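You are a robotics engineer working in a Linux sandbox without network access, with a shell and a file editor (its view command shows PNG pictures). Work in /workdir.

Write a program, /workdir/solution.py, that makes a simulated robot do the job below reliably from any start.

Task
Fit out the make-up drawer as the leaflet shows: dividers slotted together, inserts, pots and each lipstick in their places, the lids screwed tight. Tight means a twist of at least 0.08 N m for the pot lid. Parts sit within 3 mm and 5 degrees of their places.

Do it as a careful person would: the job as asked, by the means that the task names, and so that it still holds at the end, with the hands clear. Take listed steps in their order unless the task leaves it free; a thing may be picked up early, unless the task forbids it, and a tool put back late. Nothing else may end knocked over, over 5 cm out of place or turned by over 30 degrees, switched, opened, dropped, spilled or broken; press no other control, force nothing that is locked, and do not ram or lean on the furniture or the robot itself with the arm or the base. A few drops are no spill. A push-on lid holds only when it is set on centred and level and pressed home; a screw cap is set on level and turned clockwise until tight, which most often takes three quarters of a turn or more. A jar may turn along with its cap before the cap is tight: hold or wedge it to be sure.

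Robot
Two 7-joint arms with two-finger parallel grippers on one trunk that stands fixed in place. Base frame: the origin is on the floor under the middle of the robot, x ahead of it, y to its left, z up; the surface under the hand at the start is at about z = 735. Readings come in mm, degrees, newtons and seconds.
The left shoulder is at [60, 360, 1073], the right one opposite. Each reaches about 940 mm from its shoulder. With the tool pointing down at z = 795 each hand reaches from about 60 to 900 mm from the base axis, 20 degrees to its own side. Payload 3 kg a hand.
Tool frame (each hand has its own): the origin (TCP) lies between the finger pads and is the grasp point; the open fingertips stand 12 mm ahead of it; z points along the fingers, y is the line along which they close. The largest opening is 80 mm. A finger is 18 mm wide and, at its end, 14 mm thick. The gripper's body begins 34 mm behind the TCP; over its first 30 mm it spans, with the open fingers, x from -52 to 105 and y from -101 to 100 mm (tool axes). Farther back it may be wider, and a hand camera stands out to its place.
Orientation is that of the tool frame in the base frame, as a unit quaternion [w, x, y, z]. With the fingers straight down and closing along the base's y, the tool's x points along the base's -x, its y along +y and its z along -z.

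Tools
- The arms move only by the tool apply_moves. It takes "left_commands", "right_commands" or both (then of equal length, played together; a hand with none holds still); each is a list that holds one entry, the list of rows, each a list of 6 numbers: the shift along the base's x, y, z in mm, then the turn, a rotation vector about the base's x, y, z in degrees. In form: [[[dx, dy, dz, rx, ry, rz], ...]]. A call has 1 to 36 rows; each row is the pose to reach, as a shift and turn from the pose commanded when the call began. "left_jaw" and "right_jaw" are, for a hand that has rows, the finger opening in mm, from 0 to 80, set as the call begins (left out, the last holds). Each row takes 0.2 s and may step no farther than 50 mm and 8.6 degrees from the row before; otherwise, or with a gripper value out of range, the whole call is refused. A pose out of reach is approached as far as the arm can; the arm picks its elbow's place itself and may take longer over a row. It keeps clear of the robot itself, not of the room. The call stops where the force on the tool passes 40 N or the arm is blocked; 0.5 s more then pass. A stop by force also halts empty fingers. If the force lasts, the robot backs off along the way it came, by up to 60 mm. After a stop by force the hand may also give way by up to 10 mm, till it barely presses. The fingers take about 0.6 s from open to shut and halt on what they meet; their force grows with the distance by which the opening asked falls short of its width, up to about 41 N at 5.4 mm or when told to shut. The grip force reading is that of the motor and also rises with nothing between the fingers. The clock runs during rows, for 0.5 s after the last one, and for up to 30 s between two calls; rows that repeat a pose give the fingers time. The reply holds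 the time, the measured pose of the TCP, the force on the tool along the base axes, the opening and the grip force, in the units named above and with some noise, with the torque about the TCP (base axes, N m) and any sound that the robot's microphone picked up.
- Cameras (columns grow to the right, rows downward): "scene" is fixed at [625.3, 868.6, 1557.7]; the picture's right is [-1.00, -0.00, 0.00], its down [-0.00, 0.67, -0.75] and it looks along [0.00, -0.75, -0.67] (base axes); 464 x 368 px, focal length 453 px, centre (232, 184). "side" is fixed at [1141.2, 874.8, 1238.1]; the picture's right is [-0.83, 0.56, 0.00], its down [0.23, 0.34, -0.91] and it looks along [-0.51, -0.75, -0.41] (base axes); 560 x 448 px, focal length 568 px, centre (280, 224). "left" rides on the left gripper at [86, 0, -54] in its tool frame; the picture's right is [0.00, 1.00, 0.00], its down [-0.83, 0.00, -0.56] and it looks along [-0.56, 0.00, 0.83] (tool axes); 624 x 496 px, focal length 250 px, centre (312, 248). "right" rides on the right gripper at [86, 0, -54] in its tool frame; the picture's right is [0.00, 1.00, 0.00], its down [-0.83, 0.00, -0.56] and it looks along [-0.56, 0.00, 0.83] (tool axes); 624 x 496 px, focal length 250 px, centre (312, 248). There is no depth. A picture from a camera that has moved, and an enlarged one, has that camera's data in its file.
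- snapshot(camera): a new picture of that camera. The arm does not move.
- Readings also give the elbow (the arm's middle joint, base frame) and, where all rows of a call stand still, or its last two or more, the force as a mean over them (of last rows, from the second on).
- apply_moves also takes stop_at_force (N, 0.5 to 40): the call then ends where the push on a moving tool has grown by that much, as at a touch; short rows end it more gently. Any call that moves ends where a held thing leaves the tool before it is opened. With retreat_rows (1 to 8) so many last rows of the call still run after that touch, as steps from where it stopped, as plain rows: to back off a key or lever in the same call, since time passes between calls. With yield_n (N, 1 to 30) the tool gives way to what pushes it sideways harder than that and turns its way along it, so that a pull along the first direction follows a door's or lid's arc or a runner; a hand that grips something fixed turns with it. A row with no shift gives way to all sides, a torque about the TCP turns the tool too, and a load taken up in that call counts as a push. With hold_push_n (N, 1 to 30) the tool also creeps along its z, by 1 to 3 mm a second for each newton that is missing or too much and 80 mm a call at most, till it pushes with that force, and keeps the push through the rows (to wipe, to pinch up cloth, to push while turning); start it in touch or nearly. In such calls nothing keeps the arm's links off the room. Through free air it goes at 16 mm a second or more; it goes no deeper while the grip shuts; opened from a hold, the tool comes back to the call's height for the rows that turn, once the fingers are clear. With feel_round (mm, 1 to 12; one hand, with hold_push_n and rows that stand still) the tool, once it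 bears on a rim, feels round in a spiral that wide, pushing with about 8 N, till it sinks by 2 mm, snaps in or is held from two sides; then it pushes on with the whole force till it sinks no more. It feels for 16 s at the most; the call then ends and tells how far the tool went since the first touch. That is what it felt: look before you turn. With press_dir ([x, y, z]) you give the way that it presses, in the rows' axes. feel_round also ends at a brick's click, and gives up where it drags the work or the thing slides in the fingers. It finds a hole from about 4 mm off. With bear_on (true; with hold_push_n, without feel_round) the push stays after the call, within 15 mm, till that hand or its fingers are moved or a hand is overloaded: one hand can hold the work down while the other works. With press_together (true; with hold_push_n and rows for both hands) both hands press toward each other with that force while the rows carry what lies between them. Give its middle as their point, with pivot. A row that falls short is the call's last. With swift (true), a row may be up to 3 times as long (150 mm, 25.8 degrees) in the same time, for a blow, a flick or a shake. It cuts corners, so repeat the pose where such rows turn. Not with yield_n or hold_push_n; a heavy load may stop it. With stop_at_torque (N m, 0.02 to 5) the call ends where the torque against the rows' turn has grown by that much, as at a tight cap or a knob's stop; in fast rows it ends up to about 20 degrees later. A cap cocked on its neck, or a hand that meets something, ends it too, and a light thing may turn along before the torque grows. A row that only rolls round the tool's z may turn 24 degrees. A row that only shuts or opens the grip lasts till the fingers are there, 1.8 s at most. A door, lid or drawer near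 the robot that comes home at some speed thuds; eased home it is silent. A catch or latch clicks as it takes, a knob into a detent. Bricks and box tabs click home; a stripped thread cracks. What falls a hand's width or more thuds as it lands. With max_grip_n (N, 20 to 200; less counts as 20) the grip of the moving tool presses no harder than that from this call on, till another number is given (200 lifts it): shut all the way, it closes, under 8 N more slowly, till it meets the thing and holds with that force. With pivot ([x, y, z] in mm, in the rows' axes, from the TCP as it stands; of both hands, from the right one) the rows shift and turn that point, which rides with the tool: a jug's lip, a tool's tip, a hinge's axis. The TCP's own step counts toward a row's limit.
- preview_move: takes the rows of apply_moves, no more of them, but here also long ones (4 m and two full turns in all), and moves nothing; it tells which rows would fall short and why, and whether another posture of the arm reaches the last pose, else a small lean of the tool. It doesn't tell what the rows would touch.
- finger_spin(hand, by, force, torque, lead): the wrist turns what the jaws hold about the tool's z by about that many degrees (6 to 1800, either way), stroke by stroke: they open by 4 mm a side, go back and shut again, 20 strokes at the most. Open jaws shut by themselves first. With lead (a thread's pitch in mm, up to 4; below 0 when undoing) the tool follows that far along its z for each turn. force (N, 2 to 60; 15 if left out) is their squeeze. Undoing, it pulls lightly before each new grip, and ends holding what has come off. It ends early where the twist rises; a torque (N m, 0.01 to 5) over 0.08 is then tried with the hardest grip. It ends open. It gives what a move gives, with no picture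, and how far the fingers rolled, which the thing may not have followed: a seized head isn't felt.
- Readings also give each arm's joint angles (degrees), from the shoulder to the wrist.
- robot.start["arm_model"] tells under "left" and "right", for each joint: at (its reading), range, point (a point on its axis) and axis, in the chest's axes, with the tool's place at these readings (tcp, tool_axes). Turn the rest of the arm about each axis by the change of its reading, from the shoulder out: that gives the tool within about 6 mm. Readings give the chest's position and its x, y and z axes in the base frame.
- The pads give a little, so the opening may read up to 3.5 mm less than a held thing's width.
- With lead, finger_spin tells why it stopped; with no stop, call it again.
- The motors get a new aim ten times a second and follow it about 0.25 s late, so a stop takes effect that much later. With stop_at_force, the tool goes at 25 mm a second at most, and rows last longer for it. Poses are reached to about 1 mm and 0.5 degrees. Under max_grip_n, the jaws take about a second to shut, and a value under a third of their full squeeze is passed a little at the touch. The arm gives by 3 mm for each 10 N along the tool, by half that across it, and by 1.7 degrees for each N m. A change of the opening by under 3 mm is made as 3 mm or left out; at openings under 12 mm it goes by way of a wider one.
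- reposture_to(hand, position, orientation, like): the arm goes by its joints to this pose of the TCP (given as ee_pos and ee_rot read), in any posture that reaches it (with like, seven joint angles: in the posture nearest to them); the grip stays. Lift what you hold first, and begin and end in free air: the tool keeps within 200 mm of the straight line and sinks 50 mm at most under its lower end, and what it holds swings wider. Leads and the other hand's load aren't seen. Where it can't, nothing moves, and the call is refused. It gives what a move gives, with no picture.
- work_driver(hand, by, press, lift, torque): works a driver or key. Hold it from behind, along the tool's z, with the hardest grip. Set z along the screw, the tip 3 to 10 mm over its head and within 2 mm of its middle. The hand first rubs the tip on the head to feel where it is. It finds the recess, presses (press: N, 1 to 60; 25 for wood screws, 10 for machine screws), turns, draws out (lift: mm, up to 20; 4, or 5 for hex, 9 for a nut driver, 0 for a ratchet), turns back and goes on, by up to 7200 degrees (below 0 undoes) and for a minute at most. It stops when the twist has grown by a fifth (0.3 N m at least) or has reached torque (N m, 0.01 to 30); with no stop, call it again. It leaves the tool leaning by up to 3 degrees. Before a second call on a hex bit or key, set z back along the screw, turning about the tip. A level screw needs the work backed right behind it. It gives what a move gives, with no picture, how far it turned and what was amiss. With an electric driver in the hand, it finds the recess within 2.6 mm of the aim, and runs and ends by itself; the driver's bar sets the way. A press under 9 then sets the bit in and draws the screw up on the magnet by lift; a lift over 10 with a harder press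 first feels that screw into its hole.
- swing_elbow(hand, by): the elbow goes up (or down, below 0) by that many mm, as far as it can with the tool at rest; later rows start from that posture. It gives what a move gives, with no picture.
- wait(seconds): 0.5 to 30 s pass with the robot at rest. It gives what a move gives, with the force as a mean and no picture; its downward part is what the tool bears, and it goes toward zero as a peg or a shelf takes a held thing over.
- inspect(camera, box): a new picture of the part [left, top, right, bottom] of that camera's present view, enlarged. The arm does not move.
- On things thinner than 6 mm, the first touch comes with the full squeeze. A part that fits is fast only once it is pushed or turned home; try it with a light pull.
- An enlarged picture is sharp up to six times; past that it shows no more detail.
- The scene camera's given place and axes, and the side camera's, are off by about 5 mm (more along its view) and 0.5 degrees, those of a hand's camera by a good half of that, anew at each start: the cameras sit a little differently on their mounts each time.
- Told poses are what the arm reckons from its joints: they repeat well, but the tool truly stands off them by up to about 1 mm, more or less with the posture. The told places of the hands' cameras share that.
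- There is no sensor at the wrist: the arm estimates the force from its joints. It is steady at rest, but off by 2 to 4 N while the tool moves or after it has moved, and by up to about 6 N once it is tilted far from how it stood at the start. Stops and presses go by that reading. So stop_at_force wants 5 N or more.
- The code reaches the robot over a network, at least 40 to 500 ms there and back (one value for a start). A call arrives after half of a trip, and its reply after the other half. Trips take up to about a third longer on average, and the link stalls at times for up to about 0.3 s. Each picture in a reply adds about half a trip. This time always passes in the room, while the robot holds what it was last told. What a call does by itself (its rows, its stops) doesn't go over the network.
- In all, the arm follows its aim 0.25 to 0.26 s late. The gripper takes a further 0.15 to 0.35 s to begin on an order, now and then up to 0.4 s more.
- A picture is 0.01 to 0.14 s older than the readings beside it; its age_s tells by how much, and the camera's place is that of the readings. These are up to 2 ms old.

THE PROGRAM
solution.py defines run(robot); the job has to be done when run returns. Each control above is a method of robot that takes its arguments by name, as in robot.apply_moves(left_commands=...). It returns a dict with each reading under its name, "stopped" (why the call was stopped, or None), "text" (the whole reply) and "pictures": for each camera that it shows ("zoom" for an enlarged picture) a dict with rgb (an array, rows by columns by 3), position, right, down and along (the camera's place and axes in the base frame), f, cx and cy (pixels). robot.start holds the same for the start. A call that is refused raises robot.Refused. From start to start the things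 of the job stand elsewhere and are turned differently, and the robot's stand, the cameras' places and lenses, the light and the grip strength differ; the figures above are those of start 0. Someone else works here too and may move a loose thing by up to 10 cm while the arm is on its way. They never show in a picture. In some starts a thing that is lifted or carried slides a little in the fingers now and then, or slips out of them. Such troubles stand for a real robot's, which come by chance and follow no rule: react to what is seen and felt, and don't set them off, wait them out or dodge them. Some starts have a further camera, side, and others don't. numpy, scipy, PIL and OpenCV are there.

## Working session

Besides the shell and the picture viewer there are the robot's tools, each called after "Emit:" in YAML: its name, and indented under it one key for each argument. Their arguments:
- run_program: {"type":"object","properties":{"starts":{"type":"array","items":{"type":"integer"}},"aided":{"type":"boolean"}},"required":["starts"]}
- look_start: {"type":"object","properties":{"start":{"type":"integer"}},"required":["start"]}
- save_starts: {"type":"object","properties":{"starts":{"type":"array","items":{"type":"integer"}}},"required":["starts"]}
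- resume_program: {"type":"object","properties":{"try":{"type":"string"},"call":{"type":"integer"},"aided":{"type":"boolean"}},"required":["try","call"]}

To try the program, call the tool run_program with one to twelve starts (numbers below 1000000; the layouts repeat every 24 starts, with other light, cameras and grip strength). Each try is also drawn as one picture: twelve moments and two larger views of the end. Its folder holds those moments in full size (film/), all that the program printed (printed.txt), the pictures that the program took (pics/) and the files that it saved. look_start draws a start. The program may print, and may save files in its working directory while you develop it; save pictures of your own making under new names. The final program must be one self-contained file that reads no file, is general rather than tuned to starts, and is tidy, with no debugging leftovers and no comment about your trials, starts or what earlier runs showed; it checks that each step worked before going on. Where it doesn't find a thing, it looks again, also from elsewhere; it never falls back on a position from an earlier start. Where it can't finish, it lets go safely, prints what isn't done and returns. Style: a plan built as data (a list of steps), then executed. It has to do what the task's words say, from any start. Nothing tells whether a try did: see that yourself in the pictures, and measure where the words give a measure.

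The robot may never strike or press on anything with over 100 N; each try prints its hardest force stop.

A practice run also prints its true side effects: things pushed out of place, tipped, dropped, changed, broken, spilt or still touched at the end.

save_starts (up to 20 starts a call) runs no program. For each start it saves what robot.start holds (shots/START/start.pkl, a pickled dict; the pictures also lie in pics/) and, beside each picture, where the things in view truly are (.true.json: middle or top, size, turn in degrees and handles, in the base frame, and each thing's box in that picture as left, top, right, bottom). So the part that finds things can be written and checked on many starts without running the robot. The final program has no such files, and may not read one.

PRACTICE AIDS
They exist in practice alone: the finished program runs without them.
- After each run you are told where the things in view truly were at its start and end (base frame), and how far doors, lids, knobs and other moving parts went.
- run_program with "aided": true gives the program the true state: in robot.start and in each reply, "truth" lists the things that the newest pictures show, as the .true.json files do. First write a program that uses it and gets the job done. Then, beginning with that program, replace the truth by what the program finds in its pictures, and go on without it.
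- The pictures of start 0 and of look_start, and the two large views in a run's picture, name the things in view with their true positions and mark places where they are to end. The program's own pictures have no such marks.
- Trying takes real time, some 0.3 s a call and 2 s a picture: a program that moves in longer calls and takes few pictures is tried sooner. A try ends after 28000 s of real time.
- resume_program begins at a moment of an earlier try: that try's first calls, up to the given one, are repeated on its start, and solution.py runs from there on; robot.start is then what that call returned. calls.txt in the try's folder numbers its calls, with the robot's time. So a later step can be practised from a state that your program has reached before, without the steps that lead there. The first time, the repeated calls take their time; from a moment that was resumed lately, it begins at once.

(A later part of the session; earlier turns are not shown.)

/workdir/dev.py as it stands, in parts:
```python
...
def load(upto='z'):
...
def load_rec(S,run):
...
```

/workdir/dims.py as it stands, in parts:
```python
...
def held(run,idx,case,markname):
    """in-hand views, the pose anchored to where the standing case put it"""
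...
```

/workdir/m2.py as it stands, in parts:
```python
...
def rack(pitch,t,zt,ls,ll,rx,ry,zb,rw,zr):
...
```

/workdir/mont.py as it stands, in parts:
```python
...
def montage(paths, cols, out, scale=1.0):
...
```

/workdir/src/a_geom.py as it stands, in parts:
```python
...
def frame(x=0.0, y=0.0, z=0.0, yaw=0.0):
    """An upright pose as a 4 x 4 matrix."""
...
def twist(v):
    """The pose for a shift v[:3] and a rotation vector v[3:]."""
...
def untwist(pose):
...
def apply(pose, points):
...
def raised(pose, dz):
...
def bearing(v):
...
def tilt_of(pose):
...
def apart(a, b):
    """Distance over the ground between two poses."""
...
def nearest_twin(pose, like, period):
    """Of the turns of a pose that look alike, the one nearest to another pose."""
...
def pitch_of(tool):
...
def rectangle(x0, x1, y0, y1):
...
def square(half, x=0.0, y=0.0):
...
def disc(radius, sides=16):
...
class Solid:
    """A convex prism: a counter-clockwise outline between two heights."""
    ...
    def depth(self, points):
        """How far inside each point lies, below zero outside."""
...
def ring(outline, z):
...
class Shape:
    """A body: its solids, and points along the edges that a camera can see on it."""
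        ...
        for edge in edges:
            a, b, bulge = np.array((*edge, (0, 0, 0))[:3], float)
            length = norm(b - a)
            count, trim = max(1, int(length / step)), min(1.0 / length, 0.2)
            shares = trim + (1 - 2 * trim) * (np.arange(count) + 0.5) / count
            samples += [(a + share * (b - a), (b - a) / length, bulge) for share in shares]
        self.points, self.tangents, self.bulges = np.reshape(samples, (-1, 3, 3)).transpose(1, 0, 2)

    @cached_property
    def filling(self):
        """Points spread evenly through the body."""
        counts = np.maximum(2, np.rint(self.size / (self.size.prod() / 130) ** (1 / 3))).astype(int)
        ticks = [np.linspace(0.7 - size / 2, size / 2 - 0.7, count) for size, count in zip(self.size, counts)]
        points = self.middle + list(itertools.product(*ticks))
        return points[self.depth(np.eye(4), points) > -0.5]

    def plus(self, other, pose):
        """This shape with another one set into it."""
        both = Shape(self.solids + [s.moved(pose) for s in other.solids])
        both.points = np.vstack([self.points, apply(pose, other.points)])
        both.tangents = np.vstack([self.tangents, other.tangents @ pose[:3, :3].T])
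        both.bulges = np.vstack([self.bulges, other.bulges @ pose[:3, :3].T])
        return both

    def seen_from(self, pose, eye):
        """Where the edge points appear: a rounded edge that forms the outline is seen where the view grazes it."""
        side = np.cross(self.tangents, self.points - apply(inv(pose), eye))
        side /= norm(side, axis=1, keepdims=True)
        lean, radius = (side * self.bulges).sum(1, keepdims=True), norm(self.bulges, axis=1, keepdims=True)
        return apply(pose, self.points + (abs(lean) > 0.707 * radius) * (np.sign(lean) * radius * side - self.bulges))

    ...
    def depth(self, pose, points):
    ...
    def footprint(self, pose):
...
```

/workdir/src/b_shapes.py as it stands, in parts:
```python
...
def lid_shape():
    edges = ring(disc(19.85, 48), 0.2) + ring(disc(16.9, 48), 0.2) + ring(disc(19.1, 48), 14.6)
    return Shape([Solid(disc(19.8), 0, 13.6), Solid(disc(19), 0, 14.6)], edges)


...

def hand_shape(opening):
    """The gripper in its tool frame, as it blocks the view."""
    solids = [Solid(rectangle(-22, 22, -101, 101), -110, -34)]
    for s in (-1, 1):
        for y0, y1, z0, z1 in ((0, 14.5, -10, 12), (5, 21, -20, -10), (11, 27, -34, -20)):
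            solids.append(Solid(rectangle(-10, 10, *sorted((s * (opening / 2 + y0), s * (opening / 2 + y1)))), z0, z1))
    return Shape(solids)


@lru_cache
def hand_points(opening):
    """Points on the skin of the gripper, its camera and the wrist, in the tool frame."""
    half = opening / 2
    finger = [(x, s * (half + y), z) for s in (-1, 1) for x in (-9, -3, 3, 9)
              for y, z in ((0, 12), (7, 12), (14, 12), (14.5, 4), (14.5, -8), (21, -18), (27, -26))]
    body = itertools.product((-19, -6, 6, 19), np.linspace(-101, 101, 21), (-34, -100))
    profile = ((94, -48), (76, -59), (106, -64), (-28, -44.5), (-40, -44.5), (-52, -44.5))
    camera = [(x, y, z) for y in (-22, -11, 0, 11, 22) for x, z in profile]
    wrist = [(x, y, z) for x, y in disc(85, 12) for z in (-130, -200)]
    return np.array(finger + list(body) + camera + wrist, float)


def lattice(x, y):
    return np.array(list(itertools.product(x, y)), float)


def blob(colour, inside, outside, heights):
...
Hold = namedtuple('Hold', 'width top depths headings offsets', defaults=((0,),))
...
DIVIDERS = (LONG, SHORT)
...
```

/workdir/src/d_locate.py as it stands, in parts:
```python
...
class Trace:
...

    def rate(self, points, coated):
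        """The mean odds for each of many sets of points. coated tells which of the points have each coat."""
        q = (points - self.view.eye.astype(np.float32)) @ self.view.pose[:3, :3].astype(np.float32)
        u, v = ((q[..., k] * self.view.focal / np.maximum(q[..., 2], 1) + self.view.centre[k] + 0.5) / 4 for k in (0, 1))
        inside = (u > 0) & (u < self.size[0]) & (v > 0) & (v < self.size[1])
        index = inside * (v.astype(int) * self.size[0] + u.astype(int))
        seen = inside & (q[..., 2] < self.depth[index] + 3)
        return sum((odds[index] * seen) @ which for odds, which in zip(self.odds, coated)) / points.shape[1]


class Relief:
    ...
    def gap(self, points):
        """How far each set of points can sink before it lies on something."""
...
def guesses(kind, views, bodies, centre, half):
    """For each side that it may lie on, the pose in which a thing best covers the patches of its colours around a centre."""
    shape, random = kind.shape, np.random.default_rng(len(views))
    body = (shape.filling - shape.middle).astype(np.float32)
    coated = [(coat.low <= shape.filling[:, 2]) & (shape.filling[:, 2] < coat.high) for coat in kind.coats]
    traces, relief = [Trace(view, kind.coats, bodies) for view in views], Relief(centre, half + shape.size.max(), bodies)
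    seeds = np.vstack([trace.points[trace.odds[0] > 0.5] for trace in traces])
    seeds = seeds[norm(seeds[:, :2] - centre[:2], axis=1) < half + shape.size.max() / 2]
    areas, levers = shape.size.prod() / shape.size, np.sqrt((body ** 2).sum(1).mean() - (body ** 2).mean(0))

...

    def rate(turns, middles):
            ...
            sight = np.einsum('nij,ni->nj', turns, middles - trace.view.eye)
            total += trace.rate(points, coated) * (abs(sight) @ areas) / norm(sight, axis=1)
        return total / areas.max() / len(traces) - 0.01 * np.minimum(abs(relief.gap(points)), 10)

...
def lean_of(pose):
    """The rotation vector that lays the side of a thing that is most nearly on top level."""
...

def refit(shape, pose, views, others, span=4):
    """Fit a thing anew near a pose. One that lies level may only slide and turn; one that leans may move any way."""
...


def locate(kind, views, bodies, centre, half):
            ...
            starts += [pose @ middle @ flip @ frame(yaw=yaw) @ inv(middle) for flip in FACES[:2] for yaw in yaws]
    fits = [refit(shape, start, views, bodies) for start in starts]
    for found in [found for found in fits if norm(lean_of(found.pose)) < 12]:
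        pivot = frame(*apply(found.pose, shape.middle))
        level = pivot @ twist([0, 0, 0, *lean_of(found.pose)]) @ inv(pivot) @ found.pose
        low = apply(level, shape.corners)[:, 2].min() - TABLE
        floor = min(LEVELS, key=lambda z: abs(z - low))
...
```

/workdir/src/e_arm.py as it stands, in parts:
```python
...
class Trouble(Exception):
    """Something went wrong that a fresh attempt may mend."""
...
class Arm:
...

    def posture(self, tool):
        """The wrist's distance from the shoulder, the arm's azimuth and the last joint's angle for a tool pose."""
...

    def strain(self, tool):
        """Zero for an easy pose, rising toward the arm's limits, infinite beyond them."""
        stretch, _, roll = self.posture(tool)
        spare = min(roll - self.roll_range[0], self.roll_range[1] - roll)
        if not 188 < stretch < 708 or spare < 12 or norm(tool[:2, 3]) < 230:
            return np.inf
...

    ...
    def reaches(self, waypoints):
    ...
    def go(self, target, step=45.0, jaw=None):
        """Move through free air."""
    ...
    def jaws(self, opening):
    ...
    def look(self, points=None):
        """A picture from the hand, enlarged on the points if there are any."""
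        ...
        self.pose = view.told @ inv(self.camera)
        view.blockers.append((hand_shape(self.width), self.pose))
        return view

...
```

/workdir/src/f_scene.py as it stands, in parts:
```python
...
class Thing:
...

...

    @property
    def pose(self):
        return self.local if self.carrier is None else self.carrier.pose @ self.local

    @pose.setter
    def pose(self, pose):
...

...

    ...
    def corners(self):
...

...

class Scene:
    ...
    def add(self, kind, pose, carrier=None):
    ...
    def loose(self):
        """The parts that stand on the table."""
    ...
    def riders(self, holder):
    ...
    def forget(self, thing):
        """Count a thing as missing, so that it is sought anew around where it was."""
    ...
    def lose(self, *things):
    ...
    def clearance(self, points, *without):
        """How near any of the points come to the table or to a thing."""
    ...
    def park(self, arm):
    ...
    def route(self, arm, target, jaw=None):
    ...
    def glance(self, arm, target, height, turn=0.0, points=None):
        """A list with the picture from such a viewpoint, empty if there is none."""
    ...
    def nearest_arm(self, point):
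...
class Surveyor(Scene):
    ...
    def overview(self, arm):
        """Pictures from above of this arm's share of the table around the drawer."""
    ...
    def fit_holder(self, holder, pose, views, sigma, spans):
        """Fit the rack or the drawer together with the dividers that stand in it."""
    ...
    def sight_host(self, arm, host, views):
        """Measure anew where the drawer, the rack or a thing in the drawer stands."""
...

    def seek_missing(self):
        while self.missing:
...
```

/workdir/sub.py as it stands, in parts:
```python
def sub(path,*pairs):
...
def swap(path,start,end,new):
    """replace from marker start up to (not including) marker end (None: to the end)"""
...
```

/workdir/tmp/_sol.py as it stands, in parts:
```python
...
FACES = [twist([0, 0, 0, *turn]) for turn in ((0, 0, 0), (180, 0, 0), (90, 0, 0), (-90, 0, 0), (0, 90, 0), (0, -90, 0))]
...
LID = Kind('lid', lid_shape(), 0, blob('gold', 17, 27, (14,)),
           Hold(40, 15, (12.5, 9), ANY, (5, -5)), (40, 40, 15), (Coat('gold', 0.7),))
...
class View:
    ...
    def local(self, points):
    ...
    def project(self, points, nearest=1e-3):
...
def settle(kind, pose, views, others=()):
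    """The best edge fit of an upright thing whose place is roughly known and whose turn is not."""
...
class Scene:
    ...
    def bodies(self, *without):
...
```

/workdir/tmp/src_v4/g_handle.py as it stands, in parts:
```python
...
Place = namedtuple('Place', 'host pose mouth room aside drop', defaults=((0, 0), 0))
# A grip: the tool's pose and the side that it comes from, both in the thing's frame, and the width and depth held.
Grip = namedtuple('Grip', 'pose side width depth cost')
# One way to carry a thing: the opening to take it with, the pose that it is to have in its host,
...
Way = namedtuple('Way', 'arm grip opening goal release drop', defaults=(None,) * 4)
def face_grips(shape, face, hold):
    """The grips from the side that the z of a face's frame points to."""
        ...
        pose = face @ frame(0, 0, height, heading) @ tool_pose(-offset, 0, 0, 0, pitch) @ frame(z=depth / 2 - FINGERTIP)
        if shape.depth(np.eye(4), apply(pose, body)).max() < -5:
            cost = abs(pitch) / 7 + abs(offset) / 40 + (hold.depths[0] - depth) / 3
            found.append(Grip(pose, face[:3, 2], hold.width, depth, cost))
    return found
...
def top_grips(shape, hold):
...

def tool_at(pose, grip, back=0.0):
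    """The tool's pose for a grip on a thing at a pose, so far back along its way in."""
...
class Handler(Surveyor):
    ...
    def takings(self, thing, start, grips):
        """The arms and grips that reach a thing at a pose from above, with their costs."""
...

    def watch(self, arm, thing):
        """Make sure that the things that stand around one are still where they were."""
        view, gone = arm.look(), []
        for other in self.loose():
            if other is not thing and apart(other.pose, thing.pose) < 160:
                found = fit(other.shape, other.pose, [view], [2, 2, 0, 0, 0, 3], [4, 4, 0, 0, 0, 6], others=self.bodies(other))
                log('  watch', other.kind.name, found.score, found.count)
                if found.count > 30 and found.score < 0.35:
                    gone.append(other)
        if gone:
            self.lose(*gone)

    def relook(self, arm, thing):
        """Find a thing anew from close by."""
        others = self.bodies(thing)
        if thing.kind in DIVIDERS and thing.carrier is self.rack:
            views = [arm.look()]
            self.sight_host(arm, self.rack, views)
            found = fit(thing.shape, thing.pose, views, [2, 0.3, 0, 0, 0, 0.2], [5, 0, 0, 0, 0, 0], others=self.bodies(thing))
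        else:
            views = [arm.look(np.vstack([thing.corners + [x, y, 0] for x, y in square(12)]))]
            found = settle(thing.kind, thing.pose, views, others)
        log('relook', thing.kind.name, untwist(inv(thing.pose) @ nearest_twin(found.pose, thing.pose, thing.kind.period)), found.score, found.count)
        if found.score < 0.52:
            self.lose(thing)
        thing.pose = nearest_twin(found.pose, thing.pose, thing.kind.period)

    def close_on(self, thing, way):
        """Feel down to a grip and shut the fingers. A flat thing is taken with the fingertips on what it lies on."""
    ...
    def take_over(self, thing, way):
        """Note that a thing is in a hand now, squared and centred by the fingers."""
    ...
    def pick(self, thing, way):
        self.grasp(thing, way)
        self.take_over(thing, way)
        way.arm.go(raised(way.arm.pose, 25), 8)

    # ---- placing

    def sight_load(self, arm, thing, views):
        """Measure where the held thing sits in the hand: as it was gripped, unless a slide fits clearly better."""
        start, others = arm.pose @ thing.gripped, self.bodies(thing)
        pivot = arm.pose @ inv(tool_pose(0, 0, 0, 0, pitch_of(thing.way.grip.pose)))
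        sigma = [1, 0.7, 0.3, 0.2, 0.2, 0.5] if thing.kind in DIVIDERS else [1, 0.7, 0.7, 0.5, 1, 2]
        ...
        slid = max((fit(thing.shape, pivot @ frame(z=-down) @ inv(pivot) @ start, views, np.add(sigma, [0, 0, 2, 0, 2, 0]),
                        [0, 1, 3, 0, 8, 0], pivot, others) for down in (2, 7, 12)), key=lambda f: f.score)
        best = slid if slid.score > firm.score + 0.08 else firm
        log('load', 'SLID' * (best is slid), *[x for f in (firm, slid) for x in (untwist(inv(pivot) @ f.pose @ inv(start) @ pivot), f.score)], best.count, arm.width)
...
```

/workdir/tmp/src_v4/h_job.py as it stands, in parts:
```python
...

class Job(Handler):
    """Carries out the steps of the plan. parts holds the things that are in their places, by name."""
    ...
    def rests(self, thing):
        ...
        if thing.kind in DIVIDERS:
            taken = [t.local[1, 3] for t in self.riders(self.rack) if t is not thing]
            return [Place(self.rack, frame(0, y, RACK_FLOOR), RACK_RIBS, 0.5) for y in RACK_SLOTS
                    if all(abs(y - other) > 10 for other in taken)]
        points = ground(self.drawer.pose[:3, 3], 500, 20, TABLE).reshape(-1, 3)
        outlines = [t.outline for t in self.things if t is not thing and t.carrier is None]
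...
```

View /workdir/tmp/a.png

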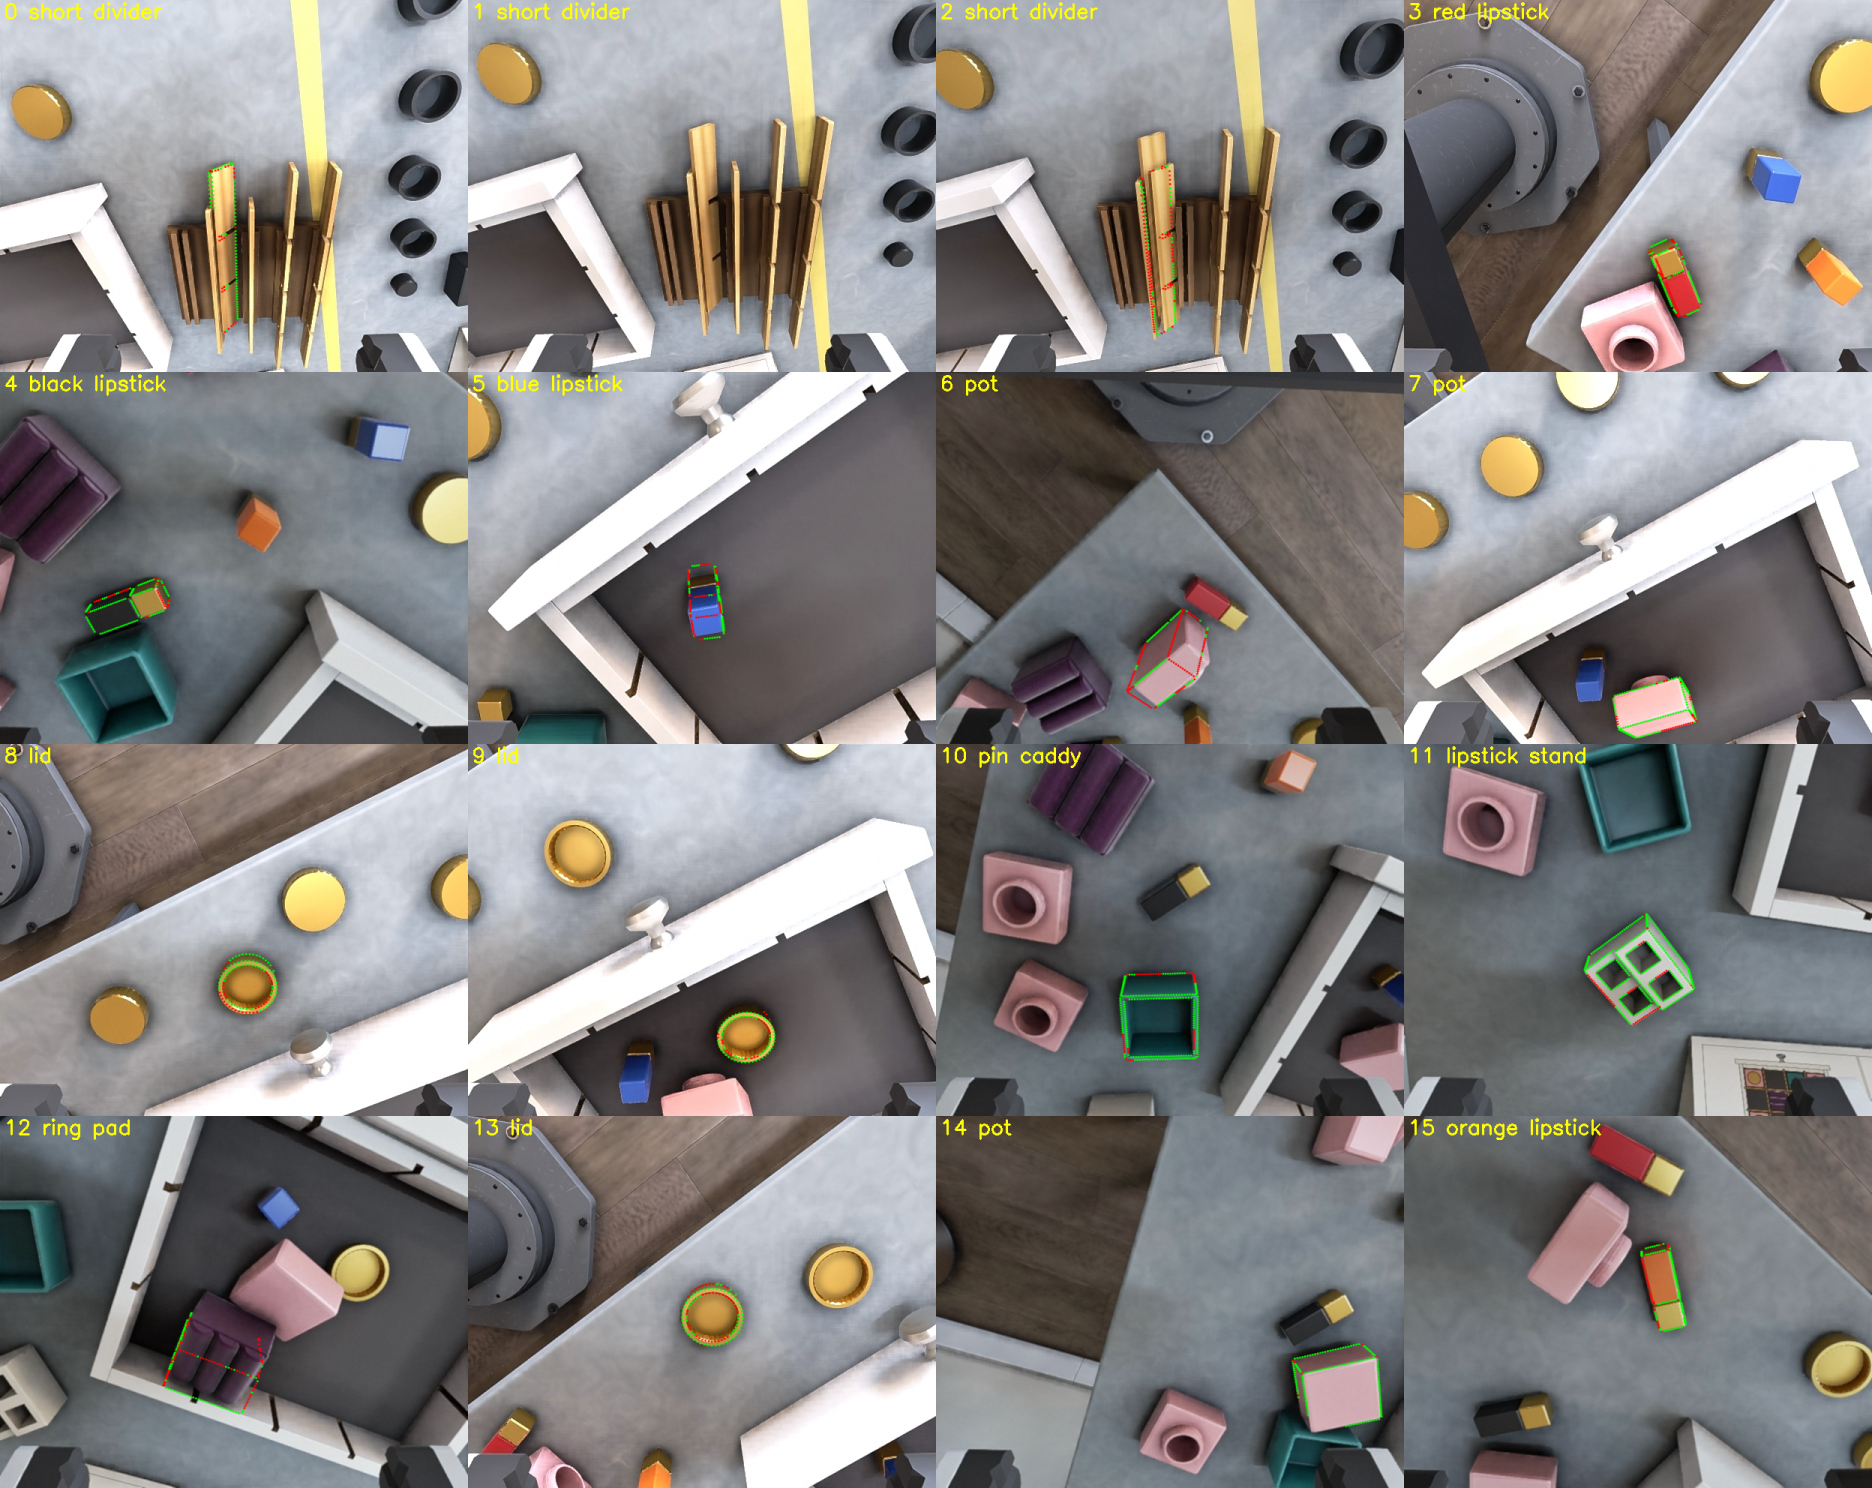

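```bash
cd /workdir; python3 - <<'EOF'
from sub import *
swap('a_geom.py','''    @cached_property
    def filling''','    def plus','''    @cached_property
    def skin(self):
        """Points spread over the body's surface, and the area that each stands for as seen along each axis."""
        counts = np.maximum(2, np.rint(self.size / ((self.size.prod() / self.size).sum() / 130) ** 0.5)).astype(int)
        points, areas = [], []
        for axis in np.eye(3):
            ticks = [((np.arange(count) + 0.5) / count - 0.5) * size for size, count in zip(self.size, counts)]
            for foot in itertools.product(*[[0] if along else tick for tick, along in zip(ticks, axis)]):
                line = self.middle + foot + np.linspace(-0.5, 0.5, 60)[:, None] * axis * self.size
                inside = line[self.depth(np.eye(4), line) > -0.01]
                points += [*inside[:1], *inside[-1:]]
                areas += [axis * (self.size / counts).prod() / (self.size / counts)] * (len(points) - len(areas))
        return np.array(points), np.array(areas)

''')
sub('d_locate.py','''    def rate(self, points, coated):
        """The mean odds for each of many sets of points. coated tells which of the points have each coat."""
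''','''    def rate(self, points, weights, coated):
        """The weighted odds for each of many sets of points. coated tells which of the points have each coat."""
''',"""        seen = inside & (q[..., 2] < self.depth[index] + 3)
        return sum((odds[index] * seen) @ which for odds, which in zip(self.odds, coated)) / points.shape[1]
""","""        weights = weights * (inside & (q[..., 2] < self.depth[index] + 3))
        return sum((odds[index] * weights) @ which for odds, which in zip(self.odds, coated))
""","""    body = (shape.filling - shape.middle).astype(np.float32)
    coated = [(coat.low <= shape.filling[:, 2]) & (shape.filling[:, 2] < coat.high) for coat in kind.coats]
""","""    skin, areas = shape.skin
    body, coated = skin - shape.middle, [(coat.low <= skin[:, 2]) & (skin[:, 2] < coat.high) for coat in kind.coats]
""","    areas, levers = shape.size.prod() / shape.size, np.sqrt(","    levers = np.sqrt(",
"""            total += trace.rate(points, coated) * (abs(sight) @ areas) / norm(sight, axis=1)
        return total / areas.max() / len(traces)""","""            total += trace.rate(points, abs(sight) @ areas.T, coated) / norm(sight, axis=1)
        return total / areas.sum(0).max() / len(traces)""",
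"""    fits = [refit(shape, start, views, bodies) for start in starts]
    for found in [found for found in fits if norm(lean_of(found.pose)) < 12]:
        pivot = frame(*apply(found.pose, shape.middle))
        level = pivot @ twist([0, 0, 0, *lean_of(found.pose)]) @ inv(pivot) @ found.pose
""","""    fits = [refit(shape, start, views, bodies) for start in starts]
    for pose in [pose for pose in starts + [found.pose for found in fits] if norm(lean_of(pose)) < 20]:
        pivot = frame(*apply(pose, shape.middle))
        level = pivot @ twist([0, 0, 0, *lean_of(pose)]) @ inv(pivot) @ pose
""")
EOF
python3 t28.py 039_start32
```

```text
0 short divider [0.37, 0.37, 0.36, 0.36, 0.14, 0.14] score 0.86 n 270 tilt 140 lean 40.4 mid [844. 233. 758.] low 10.2 3.1
1 short divider [0.0, 0.0, 0.0, 0.0, 0.0, 0.0] score 0.00 n 0 tilt 0 lean 0.0 mid [ 0. -0. 14.] low -735.0 2.5
2 short divider [0.49, 0.48, 0.37, 0.16, 0.0, 0.0] score 0.56 n 722 tilt 71 lean 19.3 mid [858. 210. 775.] low 33.7 3.1
3 red lipstick [1.92, 1.91, 1.91, 1.9, 1.9, 1.9] score 0.87 n 451 tilt 89 lean 1.2 mid [341.  -2. 744.] low 0.3 2.9
4 black lipstick [1.49, 1.49, 1.48, 1.48, 1.48, 1.47] score 0.80 n 468 tilt 90 lean 0.0 mid [479. -93. 743.] low -0.0 2.5
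5 blue lipstick [0.92, 0.91, 0.9, 0.9, 0.9, 0.84] score 0.85 n 401 tilt 0 lean 0.0 mid [608.  34. 766.] low 6.0 2.4
6 pot [1.61, 1.61, 1.6, 1.51, 1.42, 1.35] score 0.85 n 539 tilt 90 lean 0.0 mid [361. -23. 762.] low 0.0 2.6
7 pot [1.57, 1.57, 1.57, 1.47, 1.32, 1.3] score 0.91 n 588 tilt 141 lean 39.2 mid [664.  17. 764.] low 5.2 2.5
8 lid [2.3, 2.29, 2.28, 2.28, 2.28, 2.28] score 0.73 n 340 tilt 180 lean 0.0 mid [535. 164. 742.] low 0.0 2.6
9 lid [2.11, 2.11, 2.11, 2.1, 2.07, 1.9] score 0.63 n 288 tilt 180 lean 0.0 mid [674.  75. 748.] low 6.0 2.5
10 pin caddy [2.81, 2.81, 2.8, 2.6, 2.59, 2.55] score 0.81 n 935 tilt 1 lean 1.2 mid [ 563. -141.  755.] low 0.8 2.6
11 lipstick stand [0.96, 0.92, 0.91, 0.9, 0.87, 0.8] score 0.86 n 1181 tilt 0 lean 0.0 mid [ 663. -212.  755.] low 0.0 6.8
12 ring pad [1.61, 1.6, 1.59, 1.44, 1.35, 1.34] score 0.62 n 586 tilt 30 lean 30.1 mid [684. -37. 776.] low 4.9 3.7
13 lid [2.06, 2.05, 2.04, 2.04, 2.04, 2.04] score 0.72 n 333 tilt 177 lean 2.6 mid [459. 126. 744.] low 0.4 2.6
14 pot [1.9, 1.88, 1.88, 1.88, 1.88, 1.87] score 0.98 n 367 tilt 180 lean 0.0 mid [ 533. -100.  753.] low -0.0 3.1
15 orange lipstick [1.37, 1.36, 1.36, 1.36, 1.36, 1.35] score 0.88 n 451 tilt 90 lean 0.0 mid [395.  16. 743.] low 0.0 2.8
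```

```bash
cd /workdir; cat > tmp/q.py <<'EOF'
import sys; sys.path.insert(0,'/workdir')
from dev import *; S=load()
from mont import montage
d,view,scene=load_rec(S,'039_start32'); ims=[]
for k,p in ((8,(535,164,750)),(9,(674,75,756)),(13,(459,126,750))):
    name,where,tilt,c,idx=d['marks']['drops'][k]; V=[view(i) for i in idx]; B=scene(idx[0]).bodies(); out=[]
    for r in (15.5,16,16.5,17,17.5):
      for ro in (19.4,19.85):
        sh=S.Shape(S.LID.shape.solids,S.ring(S.disc(ro,48),.2)+S.ring(S.disc(r,48),.2)+S.ring(S.disc(19.1,48),14.6))
        f=S.refit(sh,S.frame(*p)@S.FACES[1],V,B); out.append(round(f.score,2))
    print(out)
    for v in V:
        u=v.project(np.array(p,float)[None]-[0,0,7])[0].astype(int); ims.append(cv2.resize(np.ascontiguousarray(v.rgb[max(0,u[1]-60):u[1]+60,u[0]-60:u[0]+60,::-1]),None,fx=3,fy=3,interpolation=cv2.INTER_CUBIC))
montage(ims,5,'/workdir/tmp/a.png',0.8)
EOF
python3 tmp/q.py
```

```text
[np.float64(0.48), np.float64(0.54), np.float64(0.42), np.float64(0.64), np.float64(0.54), np.float64(0.7), np.float64(0.61), np.float64(0.69), np.float64(0.61), np.float64(0.85)]
[np.float64(0.47), np.float64(0.48), np.float64(0.48), np.float64(0.62), np.float64(0.55), np.float64(0.46), np.float64(0.55), np.float64(0.67), np.float64(0.48), np.float64(0.91)]
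[np.float64(0.52), np.float64(0.53), np.float64(0.43), np.float64(0.64), np.float64(0.52), np.float64(0.59), np.float64(0.61), np.float64(0.69), np.float64(0.54), np.float64(0.86)]
```

View /workdir/tmp/a.png

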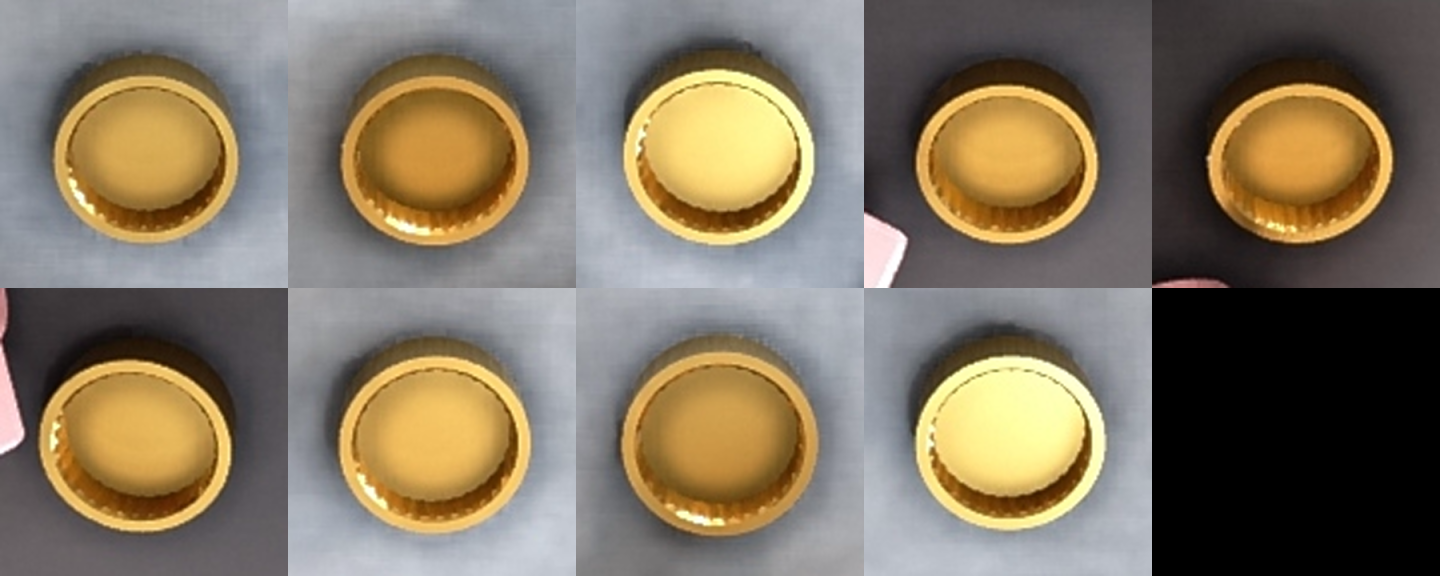

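```bash
cd /workdir; python3 - <<'EOF'
from sub import *
sub('b_shapes.py','disc(16.9, 48)','disc(17.5, 48)')
swap('b_shapes.py','def hand_shape(','@lru_cache\ndef hand_points','''@lru_cache
def hand_shape(opening, whole=False):
    """The gripper in its tool frame, as it blocks its camera's view, or whole, with the camera and the wrist."""
    solids = [Solid(rectangle(-22, 22, -101, 101), -110, -34)]
    for s in (-1, 1):
        for y0, y1, z0, z1 in ((0, 14.5, -10, 12), (5, 21, -20, -10), (11, 27, -34, -20)):
            solids.append(Solid(rectangle(-10, 10, *sorted((s * (opening / 2 + y0), s * (opening / 2 + y1)))), z0, z1))
    if whole:
        solids += [Solid(rectangle(-54, 108, -27, 27), -130, -44), Solid(disc(85, 12), -290, -130)]
    return Shape(solids)


''')
sub('b_shapes.py',"for x, y in disc(85, 12) for z in (-130, -200)]","for x, y in disc(85, 12) for z in (-130, -180, -230)]")
swap('d_locate.py','def refit(',None,'''def level_out(shape, pose):
    """A pose turned about the body's middle till it lies level, and set on the level surface that is near, if any."""
    pivot = frame(*apply(pose, shape.middle))
    pose = pivot @ twist([0, 0, 0, *lean_of(pose)]) @ inv(pivot) @ pose
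    step = min(TABLE + np.array(LEVELS) - apply(pose, shape.corners)[:, 2].min(), key=abs)
    return raised(pose, step * (abs(step) < 4))


def refit(shape, pose, views, others, span=4):
    """Fit a thing anew near a pose, letting it slide and turn over the ground only."""
    turn = np.degrees(2 * span / shape.size.max())
    return fit(shape, pose, views, [3, 3, 0, 0, 0, 5], [span, span, 0, 0, 0, turn], frame(*apply(pose, shape.middle)), others)


def locate(kind, views, bodies, centre, half, hunches):
    """The best edge fit of a thing that may lie any way up, on the table or on other things, or as in one of the hunches."""
    shape, rated, starts = kind.shape, guesses(kind, views, bodies, centre, half), []
    middle, yaws = frame(*shape.middle), range(0, kind.period or 1, 90 if np.ptp(shape.size[:2]) < 3 else 180)
    for rating, pose in rated:
        if rating > max(0.6 * rated[0][0], 0.05):
            starts += [pose @ middle @ flip @ frame(yaw=yaw) @ inv(middle) for flip in FACES[:2] for yaw in yaws]
    free = [fit(shape, start, views, [3, 3, 3, 6, 6, 6], None, start @ middle, bodies, reaches=(4, 3, 2, 1.2, 0.8, 0.8))
            for start in starts]
    level = [level_out(shape, pose) for pose in starts + [f.pose for f in free] if norm(lean_of(pose)) < 20]
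    fits = [(0.04, refit(shape, pose, views, bodies)) for pose in level + hunches]
    fits += [(-0.1 * (norm(lean_of(f.pose)) < 6), f) for f in free] + [(0, Fit(np.eye(4), 0, 0))]
    return max(fits, key=lambda pair: (pair[0] + pair[1].score - 0.35) * pair[1].count ** 0.5)[1]
''')
swap('f_scene.py','    def seek_missing',None,'''    def gone(self, things, views):
        """Those of the things that the views show not to be where they were."""
        fits = [refit(t.shape, t.pose, views, self.bodies(t)) for t in things]
        log('  watch', [(t.kind.name, round(float(f.score), 2), f.count) for t, f in zip(things, fits) if f.count > 30])
        return [t for t, found in zip(things, fits) if found.count > 30 and found.score < 0.35]

    def free_slots(self, *without):
        taken = [t.local[1, 3] for t in self.riders(self.rack) if t not in without]
        return [y for y in RACK_SLOTS if all(abs(y - other) > 10 for other in taken)]

    def seek(self, kind, centre, *hunches):
        """Look for one more thing of a kind around a point, from more sides if need be. Tells whether it was found."""
        arm, centre, views = self.nearest_arm(centre), np.r_[centre[:2], TABLE], []
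        area = centre + np.c_[disc(120 + kind.shape.size.max() / 2), np.zeros(16)]
        for stops in (((0, 290), (-50, 220), (50, 220)), ((-110, 250), (110, 250))):
            views += [view for turn, height in stops for view in self.glance(arm, centre, TABLE + height, turn, area)]
            if not views:
                continue
            for thing in self.gone(self.loose(), views):
                self.forget(thing)
            found = self.fit_holder(self.rack, self.rack.pose, views, [2, 2, 0, 0, 0, 2], [6, 6, 0, 0, 0, 3])
            if found.score > 0.55 and found.count > 300:
                self.rack.pose = found.pose
            slots = [self.rack.pose @ frame(x, y, RACK_FLOOR) for y in self.free_slots() for x in range(-24, 25, 8)]
            found = locate(kind, views, self.bodies(), centre, 130, list(hunches) + slots * (kind in DIVIDERS))
            log('sought', kind.name, found.score, found.count, 'tilt', round(tilt_of(found.pose)), 'lean', round(norm(lean_of(found.pose))), apply(found.pose, kind.shape.middle) - centre, 'in drawer', apply(inv(self.drawer.pose) @ found.pose, kind.shape.middle), 'in rack', apply(inv(self.rack.pose) @ found.pose, kind.shape.middle))
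            if found.score > 0.55 and found.count > 60:
                self.admit(kind, found.pose)
                return True
        return False

    def admit(self, kind, pose):
        """Note a thing that was found; a divider that stands in a slot rides with the rack."""
        thing = self.add(kind, pose)
        x, y, z = (inv(self.rack.pose) @ pose)[:3, 3]
        slot = min(RACK_SLOTS, key=lambda slot: abs(slot - y))
        if kind in DIVIDERS and tilt_of(pose) < 6 and abs(x) < 60 and abs(y - slot) < 2 and abs(z - RACK_FLOOR) < 3:
            thing.carrier, thing.local = self.rack, frame(x, slot, RACK_FLOOR)

    def seek_missing(self):
        for _ in range(8):
            if self.missing:
                thing = self.missing.pop(0)
                stood = [thing.pose] * int(thing.corners[:, 2].min() < TABLE + RIM)
                self.seek(thing.kind, apply(thing.pose, thing.shape.middle), *stood)

    def seek_everywhere(self, kind):
        views = [view for arm in self.arms for view in self.overview(arm)]
        tried = []
        for _, pose in guesses(kind, views, self.bodies(), self.drawer.pose[:3, 3], 540):
            if gap(kind.shape.footprint(pose), self.table) < 150 and all(apart(pose, other) > 80 for other in tried):
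                tried.append(pose)
                if self.seek(kind, apply(pose, kind.shape.middle)):
                    return True
        return False
''')
sub('g_handle.py',"# A grip: the tool's pose and the side that it comes from, both in the thing's frame, and the width and depth held.\nGrip = namedtuple('Grip', 'pose side width depth cost')",
"# A grip: the tool's pose and the side that it comes from, both in the thing's frame, the width and depth held, and its pitch.\nGrip = namedtuple('Grip', 'pose side width depth pitch cost')",
"""        if shape.depth(np.eye(4), apply(pose, body)).max() < -5:
""","""        if shape.depth(np.eye(4), apply(pose, body)).max() < -5:
""","Grip(pose, face[:3, 2], hold.width, depth, cost)","Grip(pose, face[:3, 2], hold.width, depth, pitch, cost)",
"pitch_of(thing.way.grip.pose)))","thing.way.grip.pitch))",
"""def tool_at(""","""@lru_cache
def side_grips(shape, box):
    \"\"\"The grips on a block from its other sides. The fingers close across it, and along its height only if they must.\"\"\"
    found = []
    for face in FACES[1:]:
        size = abs(face[:3, :3]) @ box
        base = frame(z=box[2] / 2) @ inv(face) @ frame(z=-size[2] / 2)
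        axes = [k for k in (0, 1) if size[k] < 62]
        for k in [k for k in axes if abs(face[k, 2]) < 0.5] or axes:
            end = max(size[1 - k] / 2 - 10, 0) if box[0] != 40 else 0
            offsets = np.linspace(-end, end, 2 * int(np.ceil(end / 24)) + 1)
            depths = sorted({min(depth, size[2] - 0.5) for depth in (14, 8)}, reverse=True)
            found += face_grips(shape, base, Hold(size[k], size[2], depths, (90 - 90 * k, 270 - 90 * k), offsets))
    return found


def tool_at(""")
swap('g_handle.py','    def watch(','    def close_on','''    def watch(self, arm, thing):
        """Make sure that the things that stand around one are still where they were."""
        if gone := self.gone([t for t in self.loose() if t is not thing and apart(t.pose, thing.pose) < 160], [arm.look()]):
            self.lose(*gone)

    def relook(self, arm, thing):
        """Find a thing anew from close by."""
        if thing.carrier is self.rack:
            views = [arm.look()]
            self.sight_host(arm, self.rack, views)
            found = fit(thing.shape, thing.pose, views, [2, 0.3, 0, 0, 0, 0.2], [5, 0, 0, 0, 0, 0], others=self.bodies(thing))
        else:
            views = [arm.look(np.vstack([thing.corners + [x, y, 0] for x, y in square(12)]))]
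            if tilt_of(thing.pose) < 1 and thing.kind not in DIVIDERS:
                found = settle(thing.kind, thing.pose, views, self.bodies(thing))
                found = found._replace(pose=nearest_twin(found.pose, thing.pose, thing.kind.period))
            else:
                found = refit(thing.shape, thing.pose, views, self.bodies(thing))
        log('relook', thing.kind.name, untwist(inv(thing.pose) @ found.pose), found.score, found.count)
        if found.count > 25:
            if found.score < 0.5:
                self.lose(thing)
            thing.pose = found.pose

''')
sub('g_handle.py',"""        self.take_over(thing, way)
        way.arm.go(raised(way.arm.pose, 25), 8)
""","""        stood, thing.origin = tilt_of(thing.pose) < 1, (way.arm, way.arm.pose)
        self.take_over(thing, way)
        way.arm.go(raised(way.arm.pose, 25), 8)
        if not stood:
            self.sight_load(way.arm, thing, [way.arm.look(), way.arm.look(thing.corners)], 0)
""","def sight_load(self, arm, thing, views):","def sight_load(self, arm, thing, views, doubt=0.08):",
"for down in (2, 7, 12))","for down in (-2, 2, 7, 12))","firm.score + 0.08","firm.score + doubt",
"        start, others = arm.pose @ thing.gripped, self.bodies(thing)\n","        start, others = arm.pose @ thing.gripped, self.bodies(thing) + self.other(arm).body\n")
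sub('e_arm.py',"""    def posture(self, tool):""","""    @property
    def body(self):
        return [(hand_shape(round(self.width), True), self.pose)]

    def posture(self, tool):""","hand_shape(self.width)","hand_shape(round(self.width))")
open('src/g_pass.py','w').write('''

# ---------------------------------------------------------------- turning things over, from hand to hand

STAND_OFF = 190


def hands_apart(first, second):
    """Whether two hands can hold a thing with these grips, and come and go, without touching."""
    for grip, other in ((first, second), (second, first)):
        solid, points = hand_shape(round(other.width + 12), True), hand_points(round(grip.width + 12))
        for back, other_back in ((0, 0), (20, 0), (50, 0), (0, 20), (0, 50)):
            if solid.depth(tool_at(np.eye(4), other, other_back), apply(tool_at(np.eye(4), grip, back), points)).max() > -4:
                return False
    return True


class Passer(Handler):
    """Brings a thing that lies the wrong way up into a grip from above by passing it from hand to hand."""

    def meetings(self, thing, ways):
        """Poses of a thing over the table in which two hands can hold it, each from its own side, the easiest first."""
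        left, right = (apply(way.grip.pose, [0, 0, -250]) for way in sorted(ways, key=lambda way: -way.arm.sign))
        square_up = twist([0, 0, 0, *Rotation.align_vectors([[0, 1, 0]], [left - right])[0].as_rotvec(degrees=True)])
        options = []
        for x, y in lattice(range(380, 681, 60), range(-240, 241, 60)):
            inside, beside = -gap(square(1, x, y), self.table), gap(square(1, x, y), self.drawer.outline)
            for roll, turn in itertools.product(range(0, 360, 15) if inside > 0 else (), (-25, 0, 25)):
                pose = frame(x, y, TABLE + 130, bearing((x, y)) + turn) @ twist([0, 0, 0, 0, roll, 0]) @ square_up
                pose = pose @ frame(*-thing.shape.middle)
                dips = [(pose @ way.grip.pose)[2, 2] for way in ways]
                if max(dips) < 0.15 and max(abs((pose @ way.grip.pose)[2, 1]) for way in ways) < 0.8:
                    strain = sum(way.arm.strain(tool_at(pose, way.grip, back), 30) for way in ways for back in (0, STAND_OFF))
                    cost = strain + 2 * sum(dips) + abs(turn) / 50 + max(0, 3 - inside / 40) + np.clip(1.5 - beside / 40, 0, 1.5)
                    options.append((cost, pose))
        for cost, pose in sorted(options, key=lambda option: option[0])[:60]:
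            hands = [apply(tool_at(pose, way.grip, back), hand_points(80)) for way in ways for back in (0, 60, 120, STAND_OFF)]
            points = np.vstack(hands + [apply(pose, thing.shape.points)])
            if cost < np.inf and apply(inv(self.leaflet.pose), points)[:, 1].max() < 40:
                for lift in range(-70, 80, 15):
                    if self.clearance(points + [0, 0, lift], thing) > 22:
                        yield raised(pose, lift)
                        break

    def chain(self, thing, place):
        """The easiest row of grips, in one hand after the other, that ends with a way to a place; None if there is none."""
        tops, sides = top_grips(thing.shape, thing.kind.hold), side_grips(thing.shape, thing.kind.box)
        nexts = {arm: [(6 + grip.cost, Way(arm, grip, grip.width + 12)) for grip in sides if grip.pitch == 0] for arm in self.arms}
        for arm, grip in itertools.product(self.arms, tops):
            way = Way(arm, grip, max(grip.width + 12, 13))
            cost, onward = self.onward(thing, way, place) or (9, None)
            if onward or thing.kind not in DIVIDERS:
                nexts[arm].append((grip.cost + cost, way._replace(goal=place.pose)))
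        firsts = itertools.islice(self.ways(thing, thing.pose, None, self.takings(thing, thing.pose, sides + tops)), 40)
        order = itertools.count()
        options = [(cost, next(order), [way]) for cost, way in firsts]
        for _ in range(4000):
            if not options:
                break
            cost, _, ways = heapq.heappop(options)
            if len(ways) > 1 and not hands_apart(ways[-2].grip, ways[-1].grip):
                continue
            if ways[-1].goal is None:
                for more, way in nexts[self.other(ways[-1].arm)]:
                    if len(ways) < 2 or way.goal is not None:
                        heapq.heappush(options, (cost + more, next(order), ways + [way]))
            elif all(next(self.meetings(thing, pair), None) is not None for pair in zip(ways, ways[1:])):
                log('chain', cost, [(w.arm.side, w.grip.side.round(), w.grip.pose[:3, 3].round(), w.grip.pitch) for w in ways])
                return ways
        return None

    def hand_over(self, thing, way):
        """Pass a held thing to the other hand, which takes it in a given way."""
        giver, taker = thing.way, way.arm
        self.park(taker)
        for pose in itertools.islice(self.meetings(thing, [giver, way]), 12):
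            offer, start = pose @ inv(thing.local), tool_at(pose, way.grip, STAND_OFF)
            if giver.arm.reaches([raised(offer, 60), offer, tool_at(pose, giver.grip, STAND_OFF)]):
                if taker.reaches([start, pose @ way.grip.pose]):
                    break
        else:
            raise Trouble(f'the hands cannot meet to pass on the {thing.kind.name}')
        log('meeting', apply(pose, thing.shape.middle), offer[:3, 2], start[:3, 2])
        self.route(giver.arm, offer)
        self.sight_load(giver.arm, thing, [giver.arm.look(), giver.arm.look(thing.corners)], 0)
        self.route(taker, tool_at(thing.pose, way.grip, STAND_OFF), way.opening)
        try:
            for back in (60, 15):
                taker.go(tool_at(thing.pose, way.grip, way.grip.depth + back), 25)
                pivot = frame(*apply(thing.pose, thing.shape.middle)) @ frame(*-taker.pose[:3, 3]) @ taker.pose
                found = fit(thing.shape, thing.pose, [taker.look(thing.corners)], [2, 2, 1, 1, 1, 1], [4, 4, 0, 0, 0, 0], pivot,
                            self.bodies(thing) + giver.arm.body)
                log('offered', untwist(inv(pivot) @ found.pose @ inv(thing.pose) @ pivot), found.score, found.count)
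                if found.score < 0.4:
                    raise Trouble(f'the {thing.kind.name} is not to be seen in the {giver.arm.side} hand')
                thing.pose = found.pose
            self.close_on(thing, way)
        except Trouble:
            taker.go(tool_at(thing.pose, way.grip, STAND_OFF), 25, way.opening)
            self.park(taker)
            raise
        retreat = frame(*thing.pose[:3, :3] @ giver.grip.side * STAND_OFF) @ giver.arm.pose
        self.take_over(thing, way)
        giver.arm.jaws(giver.grip.width + 12)
        giver.arm.go(retreat, 20)
        self.park(giver.arm)
        self.sight_load(taker, thing, [taker.look(), taker.look(thing.corners)], 0)
''')
sub('e_arm.py',"def strain(self, tool):","def strain(self, tool, margin=0):","roll - self.roll_range[0], self.roll_range[1] - roll)\n","roll - self.roll_range[0], self.roll_range[1] - roll) - margin\n")
sub('h_job.py',"class Job(Handler)","class Job(Passer)","""            taken = [t.local[1, 3] for t in self.riders(self.rack) if t is not thing]
            return [Place(self.rack, frame(0, y, RACK_FLOOR), RACK_RIBS, 0.5) for y in RACK_SLOTS
                    if all(abs(y - other) > 10 for other in taken)]
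""","""            return [Place(self.rack, frame(0, y, RACK_FLOOR), RACK_RIBS, 0.5) for y in self.free_slots(thing)]
""")
EOF
python3 t28.py 039_start32 2>&1 | tail -3
```

```text
  File "/workdir/t28.py", line 14, in <module>
    f=S.locate(K[name],V,B,c,130); sh=K[name].shape
TypeError: locate() missing 1 required positional argument: 'hunches'
```

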